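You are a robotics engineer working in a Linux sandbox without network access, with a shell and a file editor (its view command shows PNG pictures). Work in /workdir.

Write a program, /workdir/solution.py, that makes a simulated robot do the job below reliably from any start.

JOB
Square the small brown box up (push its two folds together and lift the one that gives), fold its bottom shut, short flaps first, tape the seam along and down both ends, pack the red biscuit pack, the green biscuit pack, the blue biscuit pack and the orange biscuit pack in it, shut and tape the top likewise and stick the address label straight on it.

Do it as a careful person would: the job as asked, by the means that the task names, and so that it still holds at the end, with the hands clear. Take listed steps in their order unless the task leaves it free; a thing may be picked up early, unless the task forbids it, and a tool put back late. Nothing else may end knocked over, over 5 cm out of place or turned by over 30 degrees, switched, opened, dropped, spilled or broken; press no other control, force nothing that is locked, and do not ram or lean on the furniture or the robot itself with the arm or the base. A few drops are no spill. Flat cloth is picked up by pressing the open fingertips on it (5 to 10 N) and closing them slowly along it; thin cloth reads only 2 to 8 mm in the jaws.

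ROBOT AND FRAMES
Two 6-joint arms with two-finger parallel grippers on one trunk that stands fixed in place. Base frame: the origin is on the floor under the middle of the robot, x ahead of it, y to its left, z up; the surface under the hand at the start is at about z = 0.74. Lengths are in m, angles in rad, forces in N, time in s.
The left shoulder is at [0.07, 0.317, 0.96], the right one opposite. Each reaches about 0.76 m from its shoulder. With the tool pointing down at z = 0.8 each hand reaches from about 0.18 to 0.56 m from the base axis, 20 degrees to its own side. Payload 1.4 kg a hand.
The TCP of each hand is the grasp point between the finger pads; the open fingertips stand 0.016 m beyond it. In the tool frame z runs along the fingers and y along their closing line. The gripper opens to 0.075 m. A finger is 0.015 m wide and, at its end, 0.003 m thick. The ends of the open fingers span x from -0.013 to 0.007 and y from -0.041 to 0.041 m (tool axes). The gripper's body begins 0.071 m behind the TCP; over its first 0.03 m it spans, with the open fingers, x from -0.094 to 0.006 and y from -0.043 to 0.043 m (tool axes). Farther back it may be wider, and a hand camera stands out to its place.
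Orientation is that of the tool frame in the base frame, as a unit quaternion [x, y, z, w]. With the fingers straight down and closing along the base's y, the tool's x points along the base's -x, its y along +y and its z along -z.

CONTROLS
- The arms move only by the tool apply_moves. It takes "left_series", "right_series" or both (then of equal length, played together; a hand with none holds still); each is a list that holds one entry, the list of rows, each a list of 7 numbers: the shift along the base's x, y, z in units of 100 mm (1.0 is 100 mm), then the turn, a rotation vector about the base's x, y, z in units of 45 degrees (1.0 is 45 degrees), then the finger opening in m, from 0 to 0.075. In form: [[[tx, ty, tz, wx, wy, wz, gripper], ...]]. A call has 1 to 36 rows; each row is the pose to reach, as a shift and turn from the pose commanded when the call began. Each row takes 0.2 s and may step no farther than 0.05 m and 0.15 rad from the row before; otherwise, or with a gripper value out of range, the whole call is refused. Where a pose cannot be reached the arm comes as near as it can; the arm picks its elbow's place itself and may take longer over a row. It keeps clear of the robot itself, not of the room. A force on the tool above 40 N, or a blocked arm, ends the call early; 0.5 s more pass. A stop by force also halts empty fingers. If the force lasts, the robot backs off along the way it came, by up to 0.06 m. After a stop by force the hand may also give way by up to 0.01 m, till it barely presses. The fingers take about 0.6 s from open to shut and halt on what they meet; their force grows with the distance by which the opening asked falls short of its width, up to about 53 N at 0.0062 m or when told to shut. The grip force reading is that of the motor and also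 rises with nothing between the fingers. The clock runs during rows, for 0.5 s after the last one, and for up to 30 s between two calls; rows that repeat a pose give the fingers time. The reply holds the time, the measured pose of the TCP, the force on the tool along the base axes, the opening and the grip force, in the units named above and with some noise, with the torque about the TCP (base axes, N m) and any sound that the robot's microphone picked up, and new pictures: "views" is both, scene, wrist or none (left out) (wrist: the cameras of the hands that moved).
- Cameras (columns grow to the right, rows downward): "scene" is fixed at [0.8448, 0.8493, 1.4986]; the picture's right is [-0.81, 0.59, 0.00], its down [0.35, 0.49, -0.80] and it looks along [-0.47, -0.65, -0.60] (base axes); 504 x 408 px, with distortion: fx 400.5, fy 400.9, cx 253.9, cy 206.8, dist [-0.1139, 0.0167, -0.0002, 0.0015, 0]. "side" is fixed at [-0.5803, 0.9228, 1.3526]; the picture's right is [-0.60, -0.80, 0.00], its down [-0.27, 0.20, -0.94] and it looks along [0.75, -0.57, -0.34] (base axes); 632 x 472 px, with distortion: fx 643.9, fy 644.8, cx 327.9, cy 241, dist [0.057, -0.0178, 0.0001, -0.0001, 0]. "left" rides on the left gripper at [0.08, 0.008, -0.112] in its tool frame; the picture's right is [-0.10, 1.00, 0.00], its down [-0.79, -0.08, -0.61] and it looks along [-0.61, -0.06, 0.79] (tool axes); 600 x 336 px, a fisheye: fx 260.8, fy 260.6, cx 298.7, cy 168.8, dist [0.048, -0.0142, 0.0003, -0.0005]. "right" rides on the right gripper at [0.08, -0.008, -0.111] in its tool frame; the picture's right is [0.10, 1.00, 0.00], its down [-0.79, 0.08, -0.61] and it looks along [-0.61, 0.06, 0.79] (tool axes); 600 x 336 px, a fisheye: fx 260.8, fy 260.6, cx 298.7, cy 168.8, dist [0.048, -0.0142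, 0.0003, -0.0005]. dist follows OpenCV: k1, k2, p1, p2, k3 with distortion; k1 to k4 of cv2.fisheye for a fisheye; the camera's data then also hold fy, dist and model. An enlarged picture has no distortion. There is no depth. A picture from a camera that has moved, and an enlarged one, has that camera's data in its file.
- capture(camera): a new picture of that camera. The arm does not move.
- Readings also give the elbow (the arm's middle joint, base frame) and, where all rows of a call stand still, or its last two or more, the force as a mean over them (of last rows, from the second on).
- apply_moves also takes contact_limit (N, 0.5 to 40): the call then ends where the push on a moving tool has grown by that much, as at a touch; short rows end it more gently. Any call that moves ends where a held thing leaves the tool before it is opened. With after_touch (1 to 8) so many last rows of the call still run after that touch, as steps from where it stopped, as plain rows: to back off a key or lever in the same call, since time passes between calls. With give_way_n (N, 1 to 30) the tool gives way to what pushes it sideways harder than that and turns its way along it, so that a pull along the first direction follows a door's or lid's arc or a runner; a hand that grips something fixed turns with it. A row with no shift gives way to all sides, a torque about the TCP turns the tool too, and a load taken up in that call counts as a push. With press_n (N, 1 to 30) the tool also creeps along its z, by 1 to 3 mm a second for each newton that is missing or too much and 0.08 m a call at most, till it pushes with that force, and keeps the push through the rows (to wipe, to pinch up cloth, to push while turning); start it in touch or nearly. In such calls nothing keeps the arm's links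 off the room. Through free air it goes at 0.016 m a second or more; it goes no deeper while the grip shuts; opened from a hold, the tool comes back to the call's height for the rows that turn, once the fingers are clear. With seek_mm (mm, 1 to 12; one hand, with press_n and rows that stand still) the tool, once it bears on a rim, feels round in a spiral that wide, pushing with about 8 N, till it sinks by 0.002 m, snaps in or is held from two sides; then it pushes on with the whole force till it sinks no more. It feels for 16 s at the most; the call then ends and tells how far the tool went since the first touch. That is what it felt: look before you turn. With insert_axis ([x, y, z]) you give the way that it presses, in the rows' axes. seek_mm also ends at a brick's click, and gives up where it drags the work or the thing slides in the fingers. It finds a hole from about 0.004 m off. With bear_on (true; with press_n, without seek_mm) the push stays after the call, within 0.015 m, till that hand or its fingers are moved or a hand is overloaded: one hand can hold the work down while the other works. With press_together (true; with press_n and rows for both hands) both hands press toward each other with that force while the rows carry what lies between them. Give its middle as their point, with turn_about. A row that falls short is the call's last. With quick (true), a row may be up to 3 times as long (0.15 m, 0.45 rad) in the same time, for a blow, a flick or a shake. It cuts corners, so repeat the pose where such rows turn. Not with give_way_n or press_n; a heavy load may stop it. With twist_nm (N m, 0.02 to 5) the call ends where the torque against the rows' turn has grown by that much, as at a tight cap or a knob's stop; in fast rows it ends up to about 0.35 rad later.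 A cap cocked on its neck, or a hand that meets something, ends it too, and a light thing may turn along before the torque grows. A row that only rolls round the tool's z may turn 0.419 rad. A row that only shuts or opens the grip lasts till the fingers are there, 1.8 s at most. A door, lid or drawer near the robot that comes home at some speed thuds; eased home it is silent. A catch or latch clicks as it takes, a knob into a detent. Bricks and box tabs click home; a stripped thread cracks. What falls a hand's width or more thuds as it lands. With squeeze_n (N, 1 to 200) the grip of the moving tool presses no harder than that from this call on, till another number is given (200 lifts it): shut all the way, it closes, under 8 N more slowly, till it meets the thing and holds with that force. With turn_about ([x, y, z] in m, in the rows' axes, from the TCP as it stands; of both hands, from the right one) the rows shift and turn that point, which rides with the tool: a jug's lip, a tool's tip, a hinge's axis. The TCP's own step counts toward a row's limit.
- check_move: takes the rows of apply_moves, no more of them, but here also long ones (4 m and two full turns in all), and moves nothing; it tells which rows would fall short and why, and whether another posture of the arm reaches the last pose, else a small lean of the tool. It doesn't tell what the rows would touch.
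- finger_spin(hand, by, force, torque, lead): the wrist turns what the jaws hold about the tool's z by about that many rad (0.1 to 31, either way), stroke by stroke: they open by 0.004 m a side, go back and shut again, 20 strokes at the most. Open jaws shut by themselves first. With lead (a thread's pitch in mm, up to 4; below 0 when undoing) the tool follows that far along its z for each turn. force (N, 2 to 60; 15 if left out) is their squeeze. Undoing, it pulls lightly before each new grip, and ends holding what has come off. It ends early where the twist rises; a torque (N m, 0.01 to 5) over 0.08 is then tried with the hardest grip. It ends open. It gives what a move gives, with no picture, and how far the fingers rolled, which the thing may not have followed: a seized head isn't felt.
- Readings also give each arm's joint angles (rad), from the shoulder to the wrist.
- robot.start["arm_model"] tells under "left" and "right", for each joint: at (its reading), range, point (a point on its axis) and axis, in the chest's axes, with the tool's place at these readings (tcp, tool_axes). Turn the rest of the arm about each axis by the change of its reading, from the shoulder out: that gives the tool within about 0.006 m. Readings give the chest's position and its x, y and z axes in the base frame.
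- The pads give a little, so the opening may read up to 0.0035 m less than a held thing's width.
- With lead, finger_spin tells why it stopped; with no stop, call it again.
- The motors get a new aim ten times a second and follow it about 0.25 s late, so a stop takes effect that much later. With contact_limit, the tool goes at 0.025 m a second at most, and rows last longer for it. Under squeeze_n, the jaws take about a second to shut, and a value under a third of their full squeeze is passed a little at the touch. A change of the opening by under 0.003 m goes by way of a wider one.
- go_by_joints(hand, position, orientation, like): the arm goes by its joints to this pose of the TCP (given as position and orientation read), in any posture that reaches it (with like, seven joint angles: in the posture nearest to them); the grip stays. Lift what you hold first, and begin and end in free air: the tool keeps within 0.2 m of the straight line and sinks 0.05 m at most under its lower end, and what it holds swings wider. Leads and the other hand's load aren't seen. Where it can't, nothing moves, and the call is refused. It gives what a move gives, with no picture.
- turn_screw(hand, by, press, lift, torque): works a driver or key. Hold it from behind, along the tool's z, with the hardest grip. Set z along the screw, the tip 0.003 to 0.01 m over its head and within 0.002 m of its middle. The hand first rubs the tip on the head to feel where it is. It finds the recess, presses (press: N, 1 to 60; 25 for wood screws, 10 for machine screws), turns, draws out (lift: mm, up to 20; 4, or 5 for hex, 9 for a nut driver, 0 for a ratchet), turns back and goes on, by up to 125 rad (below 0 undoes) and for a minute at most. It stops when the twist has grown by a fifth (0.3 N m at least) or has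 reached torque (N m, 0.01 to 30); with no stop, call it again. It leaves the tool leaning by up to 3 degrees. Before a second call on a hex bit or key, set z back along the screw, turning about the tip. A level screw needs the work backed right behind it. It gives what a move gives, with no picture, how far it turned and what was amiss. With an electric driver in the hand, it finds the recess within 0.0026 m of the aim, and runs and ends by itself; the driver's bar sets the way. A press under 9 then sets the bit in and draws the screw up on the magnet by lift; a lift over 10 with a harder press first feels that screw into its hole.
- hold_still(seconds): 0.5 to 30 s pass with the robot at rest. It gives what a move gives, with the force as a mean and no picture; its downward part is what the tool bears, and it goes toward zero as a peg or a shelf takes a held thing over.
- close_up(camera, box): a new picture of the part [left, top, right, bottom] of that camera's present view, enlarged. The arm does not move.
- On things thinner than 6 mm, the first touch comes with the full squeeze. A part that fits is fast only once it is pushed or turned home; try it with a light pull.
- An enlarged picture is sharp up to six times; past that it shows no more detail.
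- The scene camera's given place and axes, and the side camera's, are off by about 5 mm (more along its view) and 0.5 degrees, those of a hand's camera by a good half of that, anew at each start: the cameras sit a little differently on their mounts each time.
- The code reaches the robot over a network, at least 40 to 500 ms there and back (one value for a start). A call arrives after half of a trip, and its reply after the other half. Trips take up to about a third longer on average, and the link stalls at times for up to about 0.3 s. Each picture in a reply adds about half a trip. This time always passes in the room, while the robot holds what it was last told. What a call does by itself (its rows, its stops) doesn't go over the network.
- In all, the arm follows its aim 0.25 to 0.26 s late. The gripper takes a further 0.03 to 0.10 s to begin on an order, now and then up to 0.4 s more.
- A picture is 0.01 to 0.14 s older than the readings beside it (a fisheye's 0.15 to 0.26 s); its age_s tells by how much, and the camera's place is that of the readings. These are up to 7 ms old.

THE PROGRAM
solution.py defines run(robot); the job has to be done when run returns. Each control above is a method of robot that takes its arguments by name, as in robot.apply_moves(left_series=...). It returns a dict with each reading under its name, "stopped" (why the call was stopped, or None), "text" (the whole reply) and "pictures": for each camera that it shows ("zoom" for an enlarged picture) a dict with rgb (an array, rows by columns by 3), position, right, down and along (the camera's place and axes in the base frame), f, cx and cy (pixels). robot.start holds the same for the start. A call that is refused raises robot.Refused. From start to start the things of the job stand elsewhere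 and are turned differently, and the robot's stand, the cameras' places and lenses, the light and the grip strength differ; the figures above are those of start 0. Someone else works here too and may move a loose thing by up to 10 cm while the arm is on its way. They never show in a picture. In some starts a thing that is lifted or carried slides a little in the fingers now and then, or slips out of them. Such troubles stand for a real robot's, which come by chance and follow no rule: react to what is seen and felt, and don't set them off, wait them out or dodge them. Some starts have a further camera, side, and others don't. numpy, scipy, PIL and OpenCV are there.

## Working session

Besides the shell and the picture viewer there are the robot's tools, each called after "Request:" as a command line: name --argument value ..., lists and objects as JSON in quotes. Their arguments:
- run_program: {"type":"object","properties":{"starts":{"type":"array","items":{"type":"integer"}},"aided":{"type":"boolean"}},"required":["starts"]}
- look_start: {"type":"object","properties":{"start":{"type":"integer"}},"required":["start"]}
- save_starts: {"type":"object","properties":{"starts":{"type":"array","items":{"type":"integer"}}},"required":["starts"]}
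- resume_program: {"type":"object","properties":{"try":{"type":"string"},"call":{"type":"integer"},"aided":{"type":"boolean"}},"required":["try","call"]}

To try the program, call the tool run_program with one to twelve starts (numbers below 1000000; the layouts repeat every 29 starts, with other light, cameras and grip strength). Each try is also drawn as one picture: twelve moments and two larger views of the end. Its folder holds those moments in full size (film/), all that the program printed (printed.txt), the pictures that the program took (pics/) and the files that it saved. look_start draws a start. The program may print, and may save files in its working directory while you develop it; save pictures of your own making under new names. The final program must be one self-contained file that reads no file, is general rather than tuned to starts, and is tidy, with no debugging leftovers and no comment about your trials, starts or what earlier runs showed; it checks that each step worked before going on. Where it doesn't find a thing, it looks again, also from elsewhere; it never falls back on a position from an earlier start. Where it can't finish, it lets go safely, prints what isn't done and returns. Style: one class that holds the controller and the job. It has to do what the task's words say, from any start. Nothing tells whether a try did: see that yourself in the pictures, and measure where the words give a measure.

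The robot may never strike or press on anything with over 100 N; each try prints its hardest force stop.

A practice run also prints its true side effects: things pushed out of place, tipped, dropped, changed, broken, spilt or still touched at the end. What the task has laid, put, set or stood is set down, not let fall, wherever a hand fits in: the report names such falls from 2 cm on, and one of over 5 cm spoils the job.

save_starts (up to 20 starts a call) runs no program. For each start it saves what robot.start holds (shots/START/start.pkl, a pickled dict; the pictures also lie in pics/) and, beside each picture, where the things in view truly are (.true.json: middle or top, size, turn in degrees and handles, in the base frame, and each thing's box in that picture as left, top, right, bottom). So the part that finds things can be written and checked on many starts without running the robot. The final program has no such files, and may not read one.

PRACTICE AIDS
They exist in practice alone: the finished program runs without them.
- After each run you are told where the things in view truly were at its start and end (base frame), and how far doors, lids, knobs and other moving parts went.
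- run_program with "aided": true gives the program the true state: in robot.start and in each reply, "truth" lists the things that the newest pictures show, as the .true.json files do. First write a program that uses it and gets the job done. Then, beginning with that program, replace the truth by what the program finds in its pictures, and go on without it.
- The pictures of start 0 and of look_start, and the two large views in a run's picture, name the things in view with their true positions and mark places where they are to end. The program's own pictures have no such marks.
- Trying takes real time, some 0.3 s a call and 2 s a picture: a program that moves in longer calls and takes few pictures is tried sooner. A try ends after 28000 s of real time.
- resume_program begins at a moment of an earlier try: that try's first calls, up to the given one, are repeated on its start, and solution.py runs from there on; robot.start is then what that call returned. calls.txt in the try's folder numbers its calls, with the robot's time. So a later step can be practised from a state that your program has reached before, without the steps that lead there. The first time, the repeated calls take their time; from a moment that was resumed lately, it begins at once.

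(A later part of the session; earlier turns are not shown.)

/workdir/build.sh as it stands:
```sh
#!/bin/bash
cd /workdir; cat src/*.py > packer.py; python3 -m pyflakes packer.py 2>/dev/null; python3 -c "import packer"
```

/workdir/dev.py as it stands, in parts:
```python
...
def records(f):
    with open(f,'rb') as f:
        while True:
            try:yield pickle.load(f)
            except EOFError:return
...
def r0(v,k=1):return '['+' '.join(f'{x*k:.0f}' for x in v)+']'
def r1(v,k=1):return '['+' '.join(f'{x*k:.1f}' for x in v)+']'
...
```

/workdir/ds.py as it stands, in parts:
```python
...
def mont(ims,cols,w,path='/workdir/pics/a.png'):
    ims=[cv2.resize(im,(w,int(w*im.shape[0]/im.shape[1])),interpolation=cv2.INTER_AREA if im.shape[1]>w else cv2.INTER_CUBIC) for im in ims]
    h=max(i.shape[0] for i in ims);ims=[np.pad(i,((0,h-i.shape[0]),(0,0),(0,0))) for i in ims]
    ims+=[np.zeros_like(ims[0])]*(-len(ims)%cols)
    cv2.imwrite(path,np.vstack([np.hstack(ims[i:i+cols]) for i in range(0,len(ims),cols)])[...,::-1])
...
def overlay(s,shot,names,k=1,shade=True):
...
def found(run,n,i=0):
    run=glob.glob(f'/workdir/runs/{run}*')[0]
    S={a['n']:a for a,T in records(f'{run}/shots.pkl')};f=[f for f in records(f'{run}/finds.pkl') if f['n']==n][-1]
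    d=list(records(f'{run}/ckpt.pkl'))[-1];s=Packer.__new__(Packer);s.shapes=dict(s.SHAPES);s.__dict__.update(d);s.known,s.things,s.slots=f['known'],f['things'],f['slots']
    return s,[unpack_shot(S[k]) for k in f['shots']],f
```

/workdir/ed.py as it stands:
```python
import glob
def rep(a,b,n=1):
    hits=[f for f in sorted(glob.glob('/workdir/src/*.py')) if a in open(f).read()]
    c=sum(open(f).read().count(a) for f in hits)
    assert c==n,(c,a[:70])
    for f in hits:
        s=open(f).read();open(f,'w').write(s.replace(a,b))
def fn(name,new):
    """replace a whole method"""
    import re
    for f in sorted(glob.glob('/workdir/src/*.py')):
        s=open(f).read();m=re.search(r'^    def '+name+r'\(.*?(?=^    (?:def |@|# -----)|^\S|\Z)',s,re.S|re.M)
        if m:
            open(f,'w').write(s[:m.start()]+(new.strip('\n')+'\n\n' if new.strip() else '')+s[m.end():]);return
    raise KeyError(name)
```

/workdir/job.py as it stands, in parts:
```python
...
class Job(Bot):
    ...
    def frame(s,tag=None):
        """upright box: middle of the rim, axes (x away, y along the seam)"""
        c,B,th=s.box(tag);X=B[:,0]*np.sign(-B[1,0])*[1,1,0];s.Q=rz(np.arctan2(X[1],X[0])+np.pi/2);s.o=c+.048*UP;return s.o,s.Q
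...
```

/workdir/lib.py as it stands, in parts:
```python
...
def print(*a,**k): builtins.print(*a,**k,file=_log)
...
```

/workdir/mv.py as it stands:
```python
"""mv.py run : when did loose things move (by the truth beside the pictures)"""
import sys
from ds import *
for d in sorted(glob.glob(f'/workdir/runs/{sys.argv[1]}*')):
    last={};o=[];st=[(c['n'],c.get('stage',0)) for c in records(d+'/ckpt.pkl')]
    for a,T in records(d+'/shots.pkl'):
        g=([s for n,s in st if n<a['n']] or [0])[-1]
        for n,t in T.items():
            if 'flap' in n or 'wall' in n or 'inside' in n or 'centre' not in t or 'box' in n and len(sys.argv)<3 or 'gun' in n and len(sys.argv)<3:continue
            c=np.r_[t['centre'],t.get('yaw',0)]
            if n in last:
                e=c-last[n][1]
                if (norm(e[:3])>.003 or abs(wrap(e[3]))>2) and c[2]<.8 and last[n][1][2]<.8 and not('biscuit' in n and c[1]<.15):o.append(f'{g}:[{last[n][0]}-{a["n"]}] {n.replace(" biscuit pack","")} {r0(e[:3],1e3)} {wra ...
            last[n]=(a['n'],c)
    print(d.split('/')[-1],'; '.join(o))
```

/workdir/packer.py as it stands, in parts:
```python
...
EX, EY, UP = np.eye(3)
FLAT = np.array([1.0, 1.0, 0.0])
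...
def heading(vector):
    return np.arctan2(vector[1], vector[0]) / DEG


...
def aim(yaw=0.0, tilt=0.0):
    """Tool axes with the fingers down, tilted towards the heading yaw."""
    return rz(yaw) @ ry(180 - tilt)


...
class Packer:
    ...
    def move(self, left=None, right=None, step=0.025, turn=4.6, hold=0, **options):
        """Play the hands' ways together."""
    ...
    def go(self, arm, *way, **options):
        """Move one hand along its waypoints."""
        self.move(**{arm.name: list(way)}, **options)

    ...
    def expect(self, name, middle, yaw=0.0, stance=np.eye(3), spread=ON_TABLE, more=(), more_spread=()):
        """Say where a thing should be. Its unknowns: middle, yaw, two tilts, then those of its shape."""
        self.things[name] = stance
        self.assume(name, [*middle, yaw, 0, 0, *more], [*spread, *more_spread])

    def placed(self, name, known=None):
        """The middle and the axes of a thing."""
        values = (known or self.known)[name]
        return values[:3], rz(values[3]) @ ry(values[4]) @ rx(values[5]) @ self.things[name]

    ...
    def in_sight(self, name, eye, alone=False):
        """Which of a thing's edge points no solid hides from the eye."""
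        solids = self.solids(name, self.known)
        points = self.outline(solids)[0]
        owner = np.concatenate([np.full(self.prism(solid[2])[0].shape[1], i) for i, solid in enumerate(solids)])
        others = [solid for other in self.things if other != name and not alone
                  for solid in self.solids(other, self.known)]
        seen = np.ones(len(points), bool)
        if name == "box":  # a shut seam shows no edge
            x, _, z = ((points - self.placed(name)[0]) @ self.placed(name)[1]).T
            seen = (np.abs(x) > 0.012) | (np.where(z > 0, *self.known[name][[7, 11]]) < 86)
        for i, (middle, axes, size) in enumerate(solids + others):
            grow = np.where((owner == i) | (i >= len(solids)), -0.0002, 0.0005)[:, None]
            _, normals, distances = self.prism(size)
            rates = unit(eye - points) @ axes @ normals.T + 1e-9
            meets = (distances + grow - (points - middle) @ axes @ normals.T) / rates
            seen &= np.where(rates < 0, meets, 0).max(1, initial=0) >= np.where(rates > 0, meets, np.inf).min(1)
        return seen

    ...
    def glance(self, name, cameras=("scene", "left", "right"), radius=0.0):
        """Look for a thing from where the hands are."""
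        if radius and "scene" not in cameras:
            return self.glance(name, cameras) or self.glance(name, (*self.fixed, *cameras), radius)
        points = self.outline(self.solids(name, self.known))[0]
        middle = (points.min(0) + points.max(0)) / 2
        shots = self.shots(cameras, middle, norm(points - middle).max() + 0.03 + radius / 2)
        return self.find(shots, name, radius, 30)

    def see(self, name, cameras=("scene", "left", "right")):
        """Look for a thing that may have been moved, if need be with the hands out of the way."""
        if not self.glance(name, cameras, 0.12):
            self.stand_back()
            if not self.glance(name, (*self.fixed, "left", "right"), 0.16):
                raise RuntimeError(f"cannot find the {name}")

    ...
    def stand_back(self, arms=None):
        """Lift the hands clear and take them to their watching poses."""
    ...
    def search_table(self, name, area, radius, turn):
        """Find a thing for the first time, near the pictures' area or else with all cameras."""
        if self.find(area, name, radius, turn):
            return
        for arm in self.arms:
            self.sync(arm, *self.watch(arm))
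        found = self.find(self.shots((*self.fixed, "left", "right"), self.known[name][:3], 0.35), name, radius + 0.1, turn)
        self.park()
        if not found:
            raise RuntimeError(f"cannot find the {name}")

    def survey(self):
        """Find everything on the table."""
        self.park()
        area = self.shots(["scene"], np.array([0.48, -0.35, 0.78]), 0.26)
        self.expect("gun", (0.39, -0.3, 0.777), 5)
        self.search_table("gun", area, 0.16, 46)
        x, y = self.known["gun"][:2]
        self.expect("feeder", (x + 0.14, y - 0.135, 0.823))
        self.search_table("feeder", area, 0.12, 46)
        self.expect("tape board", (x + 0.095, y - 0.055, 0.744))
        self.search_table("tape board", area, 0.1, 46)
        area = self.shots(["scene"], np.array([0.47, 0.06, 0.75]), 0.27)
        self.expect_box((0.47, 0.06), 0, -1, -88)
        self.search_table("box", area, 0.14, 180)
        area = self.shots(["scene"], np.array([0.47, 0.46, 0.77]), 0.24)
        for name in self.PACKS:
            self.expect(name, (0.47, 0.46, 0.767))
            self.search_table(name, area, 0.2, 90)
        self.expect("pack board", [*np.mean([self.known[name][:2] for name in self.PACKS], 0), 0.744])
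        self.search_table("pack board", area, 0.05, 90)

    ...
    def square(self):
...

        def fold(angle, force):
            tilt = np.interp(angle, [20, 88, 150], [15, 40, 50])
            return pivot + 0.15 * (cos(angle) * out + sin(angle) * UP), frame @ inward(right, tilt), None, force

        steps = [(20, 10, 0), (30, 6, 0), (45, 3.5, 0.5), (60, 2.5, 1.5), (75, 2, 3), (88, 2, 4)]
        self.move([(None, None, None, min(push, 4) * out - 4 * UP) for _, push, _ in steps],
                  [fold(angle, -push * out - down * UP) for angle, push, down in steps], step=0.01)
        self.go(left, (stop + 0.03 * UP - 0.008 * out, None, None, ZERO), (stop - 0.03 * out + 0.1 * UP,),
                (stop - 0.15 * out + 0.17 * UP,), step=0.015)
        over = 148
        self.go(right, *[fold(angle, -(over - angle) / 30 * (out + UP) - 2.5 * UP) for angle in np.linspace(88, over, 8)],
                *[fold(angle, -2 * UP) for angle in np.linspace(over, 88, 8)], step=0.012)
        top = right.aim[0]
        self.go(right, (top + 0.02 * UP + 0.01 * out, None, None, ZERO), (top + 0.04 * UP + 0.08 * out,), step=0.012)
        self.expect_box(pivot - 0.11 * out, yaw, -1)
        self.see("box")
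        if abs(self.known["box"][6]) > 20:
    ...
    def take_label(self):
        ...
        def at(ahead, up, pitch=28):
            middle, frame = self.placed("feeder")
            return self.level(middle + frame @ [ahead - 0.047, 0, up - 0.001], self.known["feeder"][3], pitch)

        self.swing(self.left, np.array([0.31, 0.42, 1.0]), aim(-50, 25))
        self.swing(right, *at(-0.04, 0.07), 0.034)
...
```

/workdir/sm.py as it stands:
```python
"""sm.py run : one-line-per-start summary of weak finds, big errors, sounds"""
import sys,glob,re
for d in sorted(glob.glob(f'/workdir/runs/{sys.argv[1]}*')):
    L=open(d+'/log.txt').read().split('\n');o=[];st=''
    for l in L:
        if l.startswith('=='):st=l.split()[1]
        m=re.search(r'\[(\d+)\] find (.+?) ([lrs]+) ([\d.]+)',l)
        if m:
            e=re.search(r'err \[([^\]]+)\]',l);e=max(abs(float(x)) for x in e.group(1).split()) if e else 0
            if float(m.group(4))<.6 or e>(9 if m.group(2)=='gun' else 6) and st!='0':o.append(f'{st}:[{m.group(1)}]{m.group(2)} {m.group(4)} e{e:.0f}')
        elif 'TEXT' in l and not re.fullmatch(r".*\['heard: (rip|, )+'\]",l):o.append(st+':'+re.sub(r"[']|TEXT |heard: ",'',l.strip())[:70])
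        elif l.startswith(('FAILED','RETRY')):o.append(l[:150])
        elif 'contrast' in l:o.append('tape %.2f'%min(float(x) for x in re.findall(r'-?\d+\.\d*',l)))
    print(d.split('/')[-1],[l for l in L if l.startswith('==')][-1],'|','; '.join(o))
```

Request:
run_program --starts '[0,1,4,6]' --aided true

```text
start 0: the program ran to its end; ended at 1108 s after 624 calls; force stops 0; side effects: none; picture: runs/063_start0/film.png
truly, at the start (base frame, m): red biscuit pack middle [0.498, 0.402, 0.767], turned 148.0 degrees; small brown box inside top [0.544, 0.182, 0.818], turned 178.0 degrees; green biscuit pack middle [0.542, 0.487, 0.767], turned 151.0 degrees; blue biscuit pack middle [0.37, 0.467, 0.767], turned 154.0 degrees; orange biscuit pack middle [0.413, 0.553, 0.767], turned 157.0 degrees; address label middle [0.495, -0.437, 0.823], turned -89.0 degrees; small brown box right top flap middle [0.356, 0.063, 0.744], turned to -0.0 degrees (shut 90.0, open 0.0); small brown box back top flap middle [0.391, 0.058, 0.751], turned to 0.0 degrees (shut 90.0, open 0.0); small brown box right wall middle [0.358, 0.145, 0.744], turned to 2.0 degrees (shut 90.0, open 0.0); small brown box back wall middle [0.393, 0.144, 0.751], turned to 178.0 degrees (shut 90.0, open 0.0); small brown box right bottom flap middle [0.36, 0.228, 0.744], turned to -0.0 degrees (shut 90.0, open 0.0); small brown box back bottom flap middle [0.395, 0.231, 0.751], turned to 0.0 degrees (shut 90.0, open 0.0); small brown box front top flap middle [0.54, 0.054, 0.742], turned to 0.0 degrees (shut 90.0, open 0.0); pack board middle [0.456, 0.477, 0.744], turned 63.0 degrees; small brown box left top flap middle [0.576, 0.057, 0.748], turned to 0.0 degrees (shut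 90.0, open 0.0); small brown box left wall middle [0.578, 0.139, 0.748], turned to 2.0 degrees (shut 90.0, open 0.0)
truly, at the end (base frame, m): small brown box middle [0.432, 0.082, 0.79], turned -6.0 degrees; red biscuit pack middle [0.372, 0.052, 0.766], turned -179.0 degrees; green biscuit pack middle [0.481, 0.039, 0.766], turned 167.0 degrees; blue biscuit pack middle [0.369, -0.01, 0.766], turned 176.0 degrees; orange biscuit pack middle [0.472, -0.025, 0.766], turned 173.0 degrees; address label middle [0.426, -0.019, 0.84], turned -95.0 degrees; small brown box left top flap middle [0.352, 0.013, 0.834], turned to 89.9 degrees (shut 90.0, open 0.0); small brown box left wall middle [0.314, 0.017, 0.79], turned to 89.3 degrees (shut 90.0, open 0.0); small brown box back top flap middle [0.422, -0.033, 0.838], turned to 89.9 degrees (shut 90.0, open 0.0); small brown box front top flap middle [0.428, 0.044, 0.838], turned to 90.3 degrees (shut 90.0, open 0.0); small brown box left bottom flap middle [0.352, 0.013, 0.745], turned to 89.7 degrees (shut 90.0, open 0.0); small brown box back wall middle [0.418, -0.071, 0.79], turned to 90.7 degrees (shut 90.0, open 0.0); small brown box right top flap middle [0.499, -0.002, 0.834], turned to 89.9 degrees (shut 90.0, open 0.0); small brown box back bottom flap middle [0.422, -0.033, 0.742], turned to 90.0 degrees (shut 90.0, open 0.0); small brown box front bottom flap middle [0.428, 0.044, 0.742], turned to 90.0 degrees (shut 90.0, open 0.0); small brown box right bottom flap middle [0.499, -0.002, 0.745], turned to 89.7 degrees (shut 90.0, open 0.0)
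truly, parts that move: small brown box right top flap turns from 90 (shut) to 0 (open) degrees: -0 at the start, -0.2 to 113 on the way, 89.9 at the end; small brown box back top flap turns from 90 (shut) to 0 (open) degrees: 0 at the start, -1.8 to 90.3 on the way, 89.9 at the end; small brown box right wall turns from 90 (shut) to 0 (open) degrees: 2 at the start, 2 to 95.7 on the way, 89.3 at the end; small brown box back wall turns from 90 (shut) to 0 (open) degrees: 178 at the start, 84.3 to 178 on the way, 90.7 at the end; small brown box right bottom flap turns from 90 (shut) to 0 (open) degrees: -0 at the start, -0.1 to 114.2 on the way, 89.7 at the end; small brown box back bottom flap turns from 90 (shut) to 0 (open) degrees: 0 at the start, -1.5 to 90.3 on the way, 90 at the end; small brown box front top flap turns from 90 (shut) to 0 (open) degrees: 0 at the start, -2.8 to 90.3 on the way, 90.3 at the end; small brown box left top flap turns from 90 (shut) to 0 (open) degrees: 0 at the start, 0 to 118.5 on the way, 89.9 at the end
FAILED Exception('the label is not on the box')

start 1: the program ran to its end; ended at 990 s after 590 calls; force stops 0; side effects: none; picture: runs/063_start1/film.png
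truly, at the start (base frame, m): small brown box middle [0.444, 0.055, 0.742], turned -90.0 degrees; red biscuit pack middle [0.437, 0.325, 0.767], turned 93.0 degrees; small brown box inside top [0.402, 0.055, 0.818], turned -90.0 degrees; green biscuit pack middle [0.532, 0.337, 0.767], turned 96.0 degrees; blue biscuit pack middle [0.418, 0.467, 0.767], turned 99.0 degrees; orange biscuit pack middle [0.513, 0.48, 0.767], turned 102.0 degrees; address label middle [0.5, -0.485, 0.823], turned -90.0 degrees; small brown box back bottom flap middle [0.358, -0.095, 0.751], turned to 0.0 degrees (shut 90.0, open 0.0); small brown box right bottom flap middle [0.362, -0.13, 0.744], turned to -0.0 degrees (shut 90.0, open 0.0); small brown box front bottom flap middle [0.358, 0.055, 0.742], turned to 0.0 degrees (shut 90.0, open 0.0); small brown box left bottom flap middle [0.362, 0.09, 0.748], turned to 0.0 degrees (shut 90.0, open 0.0); small brown box back wall middle [0.445, -0.095, 0.751], turned to 178.0 degrees (shut 90.0, open 0.0); small brown box left wall middle [0.444, 0.09, 0.748], turned to 2.0 degrees (shut 90.0, open 0.0); small brown box back top flap middle [0.531, -0.095, 0.751], turned to 0.0 degrees (shut 90.0, open 0.0); small brown box front top flap middle [0.531, 0.055, 0.742], turned to 0.0 degrees (shut 90.0, open 0.0); small brown box left top flap middle [0.527, 0.09, 0.748], turned to 0.0 degrees (shut 90.0, open 0.0)
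truly, at the end (base frame, m): small brown box middle [0.443, 0.089, 0.79], turned -11.0 degrees; red biscuit pack middle [0.382, 0.063, 0.766], turned 174.0 degrees; green biscuit pack middle [0.488, 0.043, 0.766], turned 165.0 degrees; blue biscuit pack middle [0.375, 0.002, 0.766], turned 168.0 degrees; orange biscuit pack middle [0.475, -0.02, 0.766], turned 170.0 degrees; address label middle [0.431, -0.012, 0.84], turned -100.0 degrees; small brown box left top flap middle [0.357, 0.027, 0.834], turned to 89.9 degrees (shut 90.0, open 0.0); small brown box front top flap middle [0.436, 0.051, 0.838], turned to 90.2 degrees (shut 90.0, open 0.0); red tape gun middle [0.459, -0.324, 0.777], turned 5.0 degrees; small brown box left wall middle [0.32, 0.034, 0.79], turned to 89.3 degrees (shut 90.0, open 0.0); small brown box back wall middle [0.416, -0.063, 0.79], turned to 90.7 degrees (shut 90.0, open 0.0); small brown box back top flap middle [0.423, -0.025, 0.838], turned to 90.0 degrees (shut 90.0, open 0.0); tape board middle [0.459, -0.406, 0.744], turned -90.0 degrees; small brown box left bottom flap middle [0.357, 0.027, 0.745], turned to 89.7 degrees (shut 90.0, open 0.0); pack board middle [0.475, 0.402, 0.744], turned 8.0 degrees; small brown box front bottom flap middle [0.436, 0.051, 0.742], turned to 90.0 degrees (shut 90.0, open 0.0)
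truly, parts that move: small brown box back bottom flap turns from 90 (shut) to 0 (open) degrees: 0 at the start, -1.1 to 90.3 on the way, 90 at the end; small brown box right bottom flap turns from 90 (shut) to 0 (open) degrees: -0 at the start, -0 to 115.9 on the way, 89.7 at the end; small brown box front bottom flap turns from 90 (shut) to 0 (open) degrees: 0 at the start, -0.3 to 90.3 on the way, 90 at the end; small brown box left bottom flap turns from 90 (shut) to 0 (open) degrees: 0 at the start, 0 to 120.7 on the way, 89.7 at the end; small brown box back wall turns from 90 (shut) to 0 (open) degrees: 178 at the start, 84.1 to 178 on the way, 90.7 at the end; small brown box left wall turns from 90 (shut) to 0 (open) degrees: 2 at the start, 2 to 95.9 on the way, 89.3 at the end; small brown box back top flap turns from 90 (shut) to 0 (open) degrees: 0 at the start, -2.5 to 90.3 on the way, 90 at the end; small brown box front top flap turns from 90 (shut) to 0 (open) degrees: 0 at the start, -2.6 to 90.3 on the way, 90.2 at the end

start 4: the program ran to its end; ended at 991 s after 612 calls; force stops 0; side effects: none; picture: runs/063_start4/film.png
truly, at the start (base frame, m): small brown box middle [0.465, 0.202, 0.742], turned -98.0 degrees; red biscuit pack middle [0.399, 0.496, 0.767], turned -3.0 degrees; small brown box inside top [0.424, 0.208, 0.818], turned -98.0 degrees; green biscuit pack middle [0.401, 0.4, 0.767], turned 0.0 degrees; blue biscuit pack middle [0.543, 0.499, 0.767], turned 3.0 degrees; orange biscuit pack middle [0.545, 0.403, 0.767], turned 6.0 degrees; address label middle [0.534, -0.34, 0.823], turned -91.0 degrees; small brown box back bottom flap middle [0.358, 0.066, 0.751], turned to 0.0 degrees (shut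 90.0, open 0.0); small brown box back wall middle [0.444, 0.054, 0.751], turned to 178.0 degrees (shut 90.0, open 0.0); small brown box left bottom flap middle [0.389, 0.248, 0.748], turned to 0.0 degrees (shut 90.0, open 0.0); small brown box front bottom flap middle [0.38, 0.214, 0.742], turned to 0.0 degrees (shut 90.0, open 0.0); small brown box back top flap middle [0.529, 0.041, 0.751], turned to 0.0 degrees (shut 90.0, open 0.0); small brown box left wall middle [0.47, 0.237, 0.748], turned to 2.0 degrees (shut 90.0, open 0.0); pack board middle [0.472, 0.449, 0.744], turned -89.0 degrees; red tape gun middle [0.492, -0.177, 0.777], turned 4.0 degrees; small brown box left top flap middle [0.552, 0.225, 0.748], turned to 0.0 degrees (shut 90.0, open 0.0)
truly, at the end (base frame, m): small brown box middle [0.438, 0.118, 0.79], turned -9.0 degrees; red biscuit pack middle [0.377, 0.09, 0.766], turned -6.0 degrees; small brown box inside top [0.425, 0.042, 0.748], turned -9.0 degrees; green biscuit pack middle [0.485, 0.072, 0.766], turned -13.0 degrees; blue biscuit pack middle [0.37, 0.027, 0.766], turned -10.0 degrees; orange biscuit pack middle [0.473, 0.01, 0.766], turned -8.0 degrees; address label middle [0.425, 0.009, 0.84], turned -100.0 degrees; small brown box left top flap middle [0.353, 0.054, 0.834], turned to 89.9 degrees (shut 90.0, open 0.0); small brown box front top flap middle [0.431, 0.08, 0.838], turned to 90.2 degrees (shut 90.0, open 0.0); small brown box left wall middle [0.315, 0.06, 0.79], turned to 89.3 degrees (shut 90.0, open 0.0); small brown box back top flap middle [0.42, 0.004, 0.838], turned to 90.0 degrees (shut 90.0, open 0.0); small brown box left bottom flap middle [0.353, 0.054, 0.745], turned to 89.7 degrees (shut 90.0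, open 0.0); tape board middle [0.492, -0.259, 0.744], turned -91.0 degrees; small brown box back wall middle [0.414, -0.034, 0.79], turned to 90.7 degrees (shut 90.0, open 0.0); red tape gun middle [0.489, -0.175, 0.777], turned 3.0 degrees; small brown box front bottom flap middle [0.431, 0.08, 0.742], turned to 90.0 degrees (shut 90.0, open 0.0)
truly, parts that move: small brown box back bottom flap turns from 90 (shut) to 0 (open) degrees: 0 at the start, -1.5 to 90.3 on the way, 90 at the end; small brown box back wall turns from 90 (shut) to 0 (open) degrees: 178 at the start, 83.8 to 178 on the way, 90.7 at the end; small brown box left bottom flap turns from 90 (shut) to 0 (open) degrees: 0 at the start, 0 to 122 on the way, 89.7 at the end; small brown box front bottom flap turns from 90 (shut) to 0 (open) degrees: 0 at the start, -1.5 to 90.3 on the way, 90 at the end; small brown box back top flap turns from 90 (shut) to 0 (open) degrees: 0 at the start, -2.7 to 90.3 on the way, 90 at the end; small brown box left wall turns from 90 (shut) to 0 (open) degrees: 2 at the start, 2 to 96.2 on the way, 89.3 at the end; small brown box left top flap turns from 90 (shut) to 0 (open) degrees: 0 at the start, 0 to 118.7 on the way, 89.9 at the end; small brown box front top flap turns from 90 (shut) to 0 (open) degrees: 0 at the start, -1.6 to 90.3 on the way, 90.2 at the end

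start 6: the program ran to its end; ended at 852 s after 631 calls; force stops 0; side effects: none; picture: runs/063_start6/film.png
truly, at the start (base frame, m): small brown box middle [0.507, 0.176, 0.742], turned -73.0 degrees; red biscuit pack middle [0.533, 0.61, 0.767], turned -66.0 degrees; small brown box inside top [0.467, 0.164, 0.818], turned -73.0 degrees; green biscuit pack middle [0.449, 0.564, 0.767], turned -63.0 degrees; blue biscuit pack middle [0.602, 0.483, 0.767], turned -60.0 degrees; orange biscuit pack middle [0.517, 0.437, 0.767], turned -57.0 degrees; address label middle [0.535, -0.385, 0.823], turned -88.0 degrees; small brown box back bottom flap middle [0.469, 0.007, 0.751], turned to 0.0 degrees (shut 90.0, open 0.0); small brown box front bottom flap middle [0.425, 0.151, 0.742], turned to 0.0 degrees (shut 90.0, open 0.0); small brown box left bottom flap middle [0.418, 0.185, 0.748], turned to 0.0 degrees (shut 90.0, open 0.0); small brown box back wall middle [0.551, 0.033, 0.751], turned to 178.0 degrees (shut 90.0, open 0.0); small brown box left wall middle [0.497, 0.209, 0.748], turned to 2.0 degrees (shut 90.0, open 0.0); red tape gun middle [0.482, -0.224, 0.777], turned 7.0 degrees; pack board middle [0.525, 0.523, 0.744], turned -152.0 degrees; small brown box back top flap middle [0.634, 0.058, 0.751], turned to 0.0 degrees (shut 90.0, open 0.0); small brown box front top flap middle [0.59, 0.201, 0.742], turned to 0.0 degrees (shut 90.0, open 0.0)
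truly, at the end (base frame, m): small brown box middle [0.345, 0.062, 0.742], turned -81.0 degrees; red biscuit pack middle [0.533, 0.61, 0.767], turned -66.0 degrees; small brown box inside top [0.304, 0.056, 0.818], turned -81.0 degrees; green biscuit pack middle [0.449, 0.564, 0.767], turned -63.0 degrees; blue biscuit pack middle [0.602, 0.483, 0.767], turned -60.0 degrees; orange biscuit pack middle [0.517, 0.437, 0.767], turned -57.0 degrees; address label middle [0.533, -0.405, 0.823], turned -81.0 degrees; small brown box left wall middle [0.34, 0.097, 0.748], turned to 2.0 degrees (shut 90.0, open 0.0); small brown box back wall middle [0.368, -0.086, 0.751], turned to 178.0 degrees (shut 90.0, open 0.0); small brown box front top flap middle [0.431, 0.075, 0.742], turned to 0.1 degrees (shut 90.0, open 0.0); small brown box left top flap middle [0.422, 0.109, 0.748], turned to 0.0 degrees (shut 90.0, open 0.0); small brown box back bottom flap middle [0.282, -0.099, 0.751], turned to 0.3 degrees (shut 90.0, open 0.0); small brown box front bottom flap middle [0.26, 0.049, 0.742], turned to 0.2 degrees (shut 90.0, open 0.0); small brown box left bottom flap middle [0.259, 0.085, 0.748], turned to 0.0 degrees (shut 90.0, open 0.0); small brown box back top flap middle [0.453, -0.073, 0.751], turned to 0.0 degrees (shut 90.0, open 0.0); red tape gun middle [0.464, -0.249, 0.777], turned 13.0 degrees
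truly, parts that move: small brown box back bottom flap turns from 90 (shut) to 0 (open) degrees: 0 at the start, 0 to 0.5 on the way, 0.3 at the end; small brown box front bottom flap turns from 90 (shut) to 0 (open) degrees: 0 at the start, 0 to 0.2 on the way, 0.2 at the end; small brown box left bottom flap turns from 90 (shut) to 0 (open) degrees: 0 at the start, 0 to 0 on the way, 0 at the end; small brown box back wall turns from 90 (shut) to 0 (open) degrees: 178 at the start, 178 to 178 on the way, 178 at the end; small brown box left wall turns from 90 (shut) to 0 (open) degrees: 2 at the start, 2 to 2 on the way, 2 at the end; small brown box back top flap turns from 90 (shut) to 0 (open) degrees: 0 at the start, 0 to 0 on the way, 0 at the end; small brown box front top flap turns from 90 (shut) to 0 (open) degrees: 0 at the start, 0 to 0.1 on the way, 0.1 at the end; small brown box left top flap turns from 90 (shut) to 0 (open) degrees: 0 at the start, 0 to 0 on the way, 0 at the end
FAILED RuntimeError('too many tries')
```

```bash
cd /workdir; sed -i 's/if float(m.group(4))<.6 or e>(9 if m.group(2)==.gun. else 6) and st!=.0.:/if float(m.group(4))<.57 or e>16 and st!="0":/' sm.py; python3 sm.py 063 | cut -c1-900; python3 mv.py 063 | cut -c1-400; sed -n '/== 2 sl/,$p' runs/063_start6/log.txt | head -9 | cut -c1-100; grep drag runs/063_start6/moves.txt | head -12 | cut -c1-130; grep "tape board" runs/063_start6/log.txt; tail -3 runs/063_start0/log.txt | cut -c1-150
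```

```text
063_start0 == 28 stick_label call 610 t=1085 | 9:[256] [snap]; tape 0.40; 22:[540] [snap]; tape 0.43; 28:[622]label 0.00 e5; RETRY the label is not on the box stick_label:1427; FAILED Exception('the label is not on the box') ['attempt:1477', 'report:99']
063_start1 == end call 590 t=990 | 9:[219] [snap]; tape 0.48; 22:[501] [snap]; tape 0.51
063_start4 == end call 612 t=991 | 9:[217] [snap]; tape 0.29; 16:[319]green 0.65 e29; 16:[322]green 0.00 e29; 22:[523] [snap]; tape 0.38
063_start6 == 2 slide call 53 t=120 | 0:[6]box 0.00 e0; RETRY the blank does not slide into place slide:857; RETRY the blank does not slide into place slide:857; 2:[347]box 0.82 e17; 2:[403]box 0.81 e17; 2:[417]box 0.81 e17; 2:[431]box 0.79 e17; 2:[436]box 0.74 e17; 2:[445]box 0.80 e17; 2:[450]box 0.74 e17; 2:[459]box 0.80 e18; 2:[464]box 0.76 e17; 2:[478]box 0.72 e17; RETRY the blank does not slide into place slide:857; 2:[494]box 0.80 e19; 2:[499]box 0.73 e17; 2:[508]box 0.80 e18; 2:[513]box 0.73 e17; 2:[522]box 0.80 e18; 2:[527]box 0.75 e18; 2:[536]box 0.83 e18; 2:[541]box 0.75 e17; 2:[550]box 0.80 e18; 2:[555]box 0.77 e18; 2:[564]box 0.80 e19; 2:[569]box 0.77 e18; 2:[578]box 0.79 e19; 2:[583]box 0.78 e18; 2:[592]box 0.84 e19; 2:[597]box 0.76 e19; 2:[606]box 0.79 e19; 2:[611]box 0.75 e18; 2:[620]box 0.82 e19; 2:[625]box 0.76 e18; RETRY the blank does not slide into place slide:857; FA
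063_start0 15:[326-336] red [-78 -109 -8] 1°
063_start1 
063_start4 3:[73-79] red [9 20 0] -4°; 3:[73-79] green [5 33 0] -3°; 3:[73-79] blue [9 12 0] -4°; 3:[73-79] orange [4 20 0] -11°; 3:[73-79] pack board [6 17 0] -3°; 17:[356-366] blue [-153 -50 0] -30°
063_start6 
== 2 slide call 53 t=120
  [58] find box slr 0.60 3s at [527 94 748] ypr [16 -0 0] rack -88 up [-0 -1 -1 0] | err [-2 -10 1] 
  [67] find box slr 0.76 3s at [417 6 746] ypr [6 0 0] rack -87 up [-0 -1 -0 0] | err [-3 -13 -0] ya
  [72] find box slr 0.68 3s at [417 9 746] ypr [6 0 0] rack -87 up [-0 -1 -0 0] | err [-3 -10 -0] ya
  [81] find box slr 0.73 3s at [404 3 746] ypr [5 0 0] rack -87 up [-0 -0 -0 0] | err [-0 -10 -0] ya
  [86] find box slr 0.67 4s at [403 4 746] ypr [5 -0 0] rack -87 up [-0 -0 -0 0] | err [-1 -9 -0] ya
  [95] find box slr 0.78 1s at [391 -5 746] ypr [5 0 0] rack -88 up [0 -0 0 0] | err [-1 -13 -0] yaw
  [100] find box slr 0.69 3s at [392 -1 746] ypr [6 0 -0] rack -87 up [-0 -0 0 0] | err [-1 -9 -0] y
  [109] find box slr 0.78 1s at [380 -12 746] ypr [6 0 0] rack -88 up [0 -1 0 0] | err [-1 -15 -0] y
[59] drag:837 L [513 184 806] e[-1 -1 -1] 1° w0 F[0 1 2] R [543 4 811] e[3 2 3] 14° w0 F[-11 -6 -0] m-0.10
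[60] drag:838 L [512 184 772] e[-2 -1 13] 1° w0 F[0 0 8] R [541 4 772] e[2 1 12] 12° w0 F[-10 -7 4] m-0.10
[61] drag:839 L [381 45 776] e[12 10 16] 3° w0 F[9 4 9] R [350 -141 768] e[6 7 8] 3° w0 F[6 3 4]
[62] drag:840 L [371 33 818] e[2 -2 1] 1° w0 F[-0 -2 -3] R [346 -149 819] e[3 -1 1] 1° w0 F[-1 2 -2]
[73] drag:837 L [412 100 807] e[-0 -1 -0] 0° w0 F[-7 3 0] R [425 -83 807] e[3 -0 -0] 1° w0 F[-7 -3 1]
[74] drag:838 L [409 101 772] e[-4 0 13] 1° w0 F[-1 1 11] R [420 -86 769] e[-2 -3 10] 1° w0 F[-1 -2 8]
[75] drag:839 L [373 43 776] e[13 8 16] 3° w0 F[8 4 9] R [365 -137 770] e[13 11 10] 4° w0 F[5 5 5]
[76] drag:840 L [362 33 817] e[1 -3 -0] 1° w0 F[0 1 -2] R [358 -148 819] e[7 0 2] 2° w0 F[-1 1 -2]
[87] drag:837 L [399 96 807] e[0 -0 -0] 0° w0 F[-7 4 1] R [410 -87 806] e[3 1 -1] 1° w0 F[-6 -3 0]
[88] drag:838 L [395 98 772] e[-4 2 13] 1° w0 F[-1 2 11] R [403 -90 770] e[-4 -2 11] 0° w0 F[-1 -3 10]
[89] drag:839 L [370 46 775] e[10 11 16] 3° w0 F[-0 9 11] R [364 -136 770] e[12 13 11] 5° w0 F[6 5 4]
[90] drag:840 L [363 33 817] e[3 -3 -1] 1° w0 F[-0 1 -2] R [354 -148 819] e[2 0 2] 1° w0 F[-2 1 -2]
  [4] find tape board s 0.71 0s at [456 -454 744] ypr [-1 0 -0] | err [-31.5 -148.4 0.1] yaw -2.8 tilt 0
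  [622] find label slr 0.00 (best 0.00) 1s at [426 -14 841] ypr [174 0 0] | err [0.3 5.4 1.5] yaw -1.0 tilt 0
RETRY the label is not on the box stick_label:1427
FAILED Exception('the label is not on the box') ['attempt:1477', 'report:99']
```

```bash
cd /workdir && head -14 runs/063_start6/log.txt | cut -c1-125; for n in 0 1 4; do grep -m3 "find" runs/063_start$n/log.txt | cut -c1-100; done; python3 - <<'E'
from ds import *
run=glob.glob('/workdir/runs/063_start6')[0]
s,sh,f=found('063_start6',4)
s2,sh2,f2=found('063_start6',6)
mont([overlay(s,sh[0],['gun','feeder','tape board'],2),overlay(s2,sh2[0],['box'],2)],2,640)
E
```

```text
== 0 survey call 0 t=0
  [4] find gun s 0.63 2s at [390 -295 777] ypr [8 -0 0] | err [-1.9 -41.5 0.0] c [101.0 56.7 -0.0]
  [4] find feeder s 0.70 0s at [535 -434 823] ypr [1 0 -0] | err [0.2 -49.4 0.0] yaw -1.3 tilt 0
  [4] find tape board s 0.71 0s at [456 -454 744] ypr [-1 0 -0] | err [-31.5 -148.4 0.1] yaw -2.8 tilt 0
  [6] find box s 0.00 (best 0.49) 4s at [470 60 746] ypr [0 0 0] rack -88 up [0 0 0 0]
  [13] find box sslr 0.77 45s at [539 93 747] ypr [18 -0 -0] rack -87 up [-0 -0 -0 -0] | err [9 -11 1] yaw 0.9 th 2 Bb=0 Fb=0
  [17] find red s 0.86 1s at [539 601 767] ypr [24 -0 -0] | err [6.2 -8.7 -0.0] yaw -0.3 tilt 0
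  [17] find green s 0.86 1s at [452 555 767] ypr [26 0 0] | err [3.3 -8.6 0.0] yaw -0.9 tilt 0
  [17] find blue s 0.68 1s at [607 471 767] ypr [27 0 -0] | err [4.8 -12.1 0.0] yaw -2.5 tilt 0
  [17] find orange s 0.86 1s at [521 425 767] ypr [32 0 -0] | err [3.8 -11.8 0.0] yaw -0.5 tilt 0
  [17] find pack board s 0.73 0s at [526 515 744] ypr [28 -0 0]
== 1 calibrate call 17 t=50
  [20] fit left 0.66
  [23] fit left 0.70
  [4] find gun s 0.72 2s at [355 -299 777] ypr [7 0 -0] | err [2.5 4.9 0.0] c [90.6 11.0 0.0]
  [4] find feeder s 0.95 0s at [496 -429 823] ypr [1 0 0] | err [1.1 7.8 -0.0] yaw 0.3 tilt 0
  [4] find tape board s 0.88 0s at [451 -349 744] ypr [2 0 0] | err [2.7 9.5 0.0] yaw 0.7 tilt 0
  [4] find gun s 0.76 2s at [360 -344 777] ypr [4 0 -0] | err [-1.7 3.6 0.0] c [95.0 14.2 0.1]
  [4] find feeder s 0.93 0s at [501 -480 823] ypr [-0 -0 0] | err [0.6 4.7 0.0] yaw -0.3 tilt 0
  [4] find tape board s 0.84 0s at [459 -399 744] ypr [-0 -0 0] | err [3.7 6.1 -0.0] yaw -0.3 tilt 0
  [4] find gun s 0.73 2s at [405 -194 777] ypr [5 -0 -0] | err [5.7 5.7 0.0] c [88.5 9.2 -0.1]
  [4] find feeder s 0.95 0s at [541 -329 823] ypr [-1 0 0] | err [6.8 11.0 -0.0] yaw 0.1 tilt 0
  [4] find tape board s 0.85 1s at [493 -249 744] ypr [-1 -0 0] | err [1.9 10.2 0.1] yaw 0.1 tilt 0
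```

View /workdir/pics/a.png

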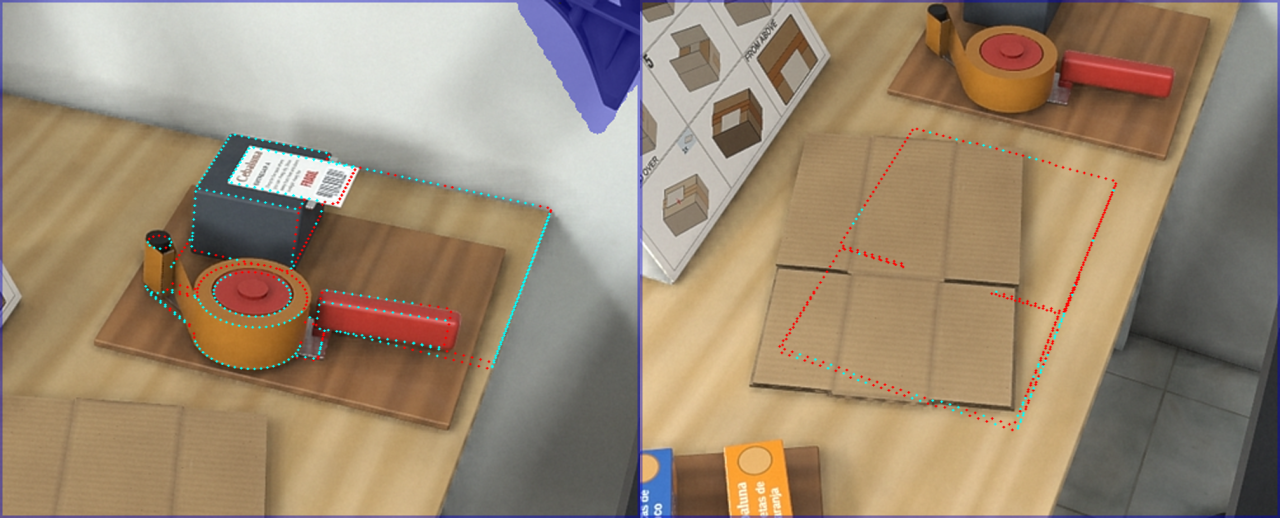

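```bash
cd /workdir && python3 - <<'E'
from ds import *
for d in sorted(glob.glob('runs/06[23]*')):
    c=[c for c in records(d+'/ckpt.pkl')][-1];k=c['known']
    print(d[5:],'scene',r0(k['scene'][:3],1e3),r1(k['scene'][3:]),'side',r1(k['side'][3:]) if 'side' in k else '-','feet',r0(k['left foot'][:3],1e3),r0(k['right foot'][:3],1e3),'cam',r1(c['lenses']['scene']['position']))
E
python3 - <<'E'
from ed import *
rep('''        self.expect("tape board", (x + 0.095, y - 0.055, 0.744))
        self.search_table("tape board", area, 0.1, 46)
''','''        middle, frame = self.placed("feeder")
        self.expect("tape board", (middle + frame @ [-0.045, 0.08, 0]) * FLAT + 0.744 * UP, heading(frame[:, 0]))
        self.search_table("tape board", area, 0.03, 8)
''')
rep("name, radius + 0.1, turn)","name, 1.5 * radius, turn)")
rep("if other != name and not alone\n","if other != name and name != \"label\" and not alone\n")
rep('''        if radius and "scene" not in cameras:
            return self.glance(name, cameras) or self.glance(name, (*self.fixed, *cameras), radius)
''','')
rep('''        if not self.glance(name, cameras, 0.12):
            self.stand_back()''','''        if not (self.glance(name, cameras, 0.12) or self.glance(name, sorted({*self.fixed, *cameras}), 0.12)):
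            self.stand_back()''')
rep('''        self.go(left, (stop + 0.03 * UP - 0.008 * out''','''        # The wall leans far out in the next fold, so the tube is first pushed away from the packs.
        shift = 0.06 * out
        self.go(left, (stop + 0.008 * UP, None, None, 3 * out), step=0.004)
        self.move((stop + 0.008 * UP + shift,), (right.aim[0] + shift, None, None, -2 * out - 3 * UP), step=0.008)
        stop, pivot = stop + shift, pivot + shift
        self.go(left, (stop + 0.03 * UP - 0.008 * out''')
rep("(stop - 0.15 * out + 0.17 * UP,), step=0.015)","(stop - 0.17 * out + 0.17 * UP,), step=0.015)")
E
./build.sh;  (timeout 250 python3 mock.py 0 2 5 > /tmp/m1 2>&1 & timeout 250 python3 mock.py 4 6 7 > /tmp/m2 2>&1; wait); cat /tmp/m1 /tmp/m2 | grep "^[3-4] " | cut -c1-120 | head -30
```

```text
062_start0 scene [-0 2 -3] [-0.1 -0.1 0.1] side [0.0 0.0 0.0] feet [-1 3 -4] [17 1 -3] cam [0.8 0.8 1.5]
062_start1 scene [1 3 -1] [0.0 0.1 0.1] side [0.0 0.0 0.0] feet [8 4 -5] [20 4 -7] cam [1.0 1.0 1.7]
062_start2 scene [5 -5 -4] [0.0 0.4 0.2] side [0.0 -0.2 0.0] feet [5 2 -0] [13 -5 -1] cam [0.1 0.9 1.9]
062_start5 scene [8 2 -5] [-0.2 0.3 -0.2] side [0.0 0.0 0.0] feet [5 -4 -2] [6 -3 -1] cam [0.8 0.5 1.7]
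063_start0 scene [0 3 -3] [-0.1 -0.1 0.0] side [0.0 0.0 0.0] feet [-1 3 -4] [16 2 -2] cam [0.8 0.8 1.5]
063_start1 scene [-0 3 -2] [-0.0 0.1 0.1] side [0.0 0.0 0.0] feet [9 5 -3] [21 5 -6] cam [1.0 1.0 1.7]
063_start4 scene [-4 1 -2] [-0.2 -0.1 0.2] side [-0.0 -0.1 0.3] feet [-6 3 0] [14 -2 -2] cam [0.3 0.9 1.5]
063_start6 scene [2 -1 -19] [-0.3 -0.5 -0.5] side [0.0 -0.1 -0.4] feet [10 -11 1] [10 -9 3] cam [0.2 0.9 1.6]
3 square:866 l red x1 2:4
3 square:872 l red x1 2:4
3 square:876 l red x1 2:4
3 square:888 l red x1 2:4
3 square:892 l red x1 2:4
3 square:866 l blue x1 5:-5
3 square:872 l blue x1 5:-5
3 square:876 l blue x1 5:-5
3 square:888 l blue x1 5:-5
3 square:892 l blue x1 5:-2
3 square:893 l blue x1 5:3
3 square:866 l green x1 4:-5
3 square:872 l green x1 4:-5
3 square:876 l green x1 4:-5
3 square:888 l green x1 4:-5
3 square:892 l green x1 4:-2
3 square:893 l green x1 4:3
4 tip:932 l lean x1 4:-5
4 tip:934 l lean x1 4:-4
```

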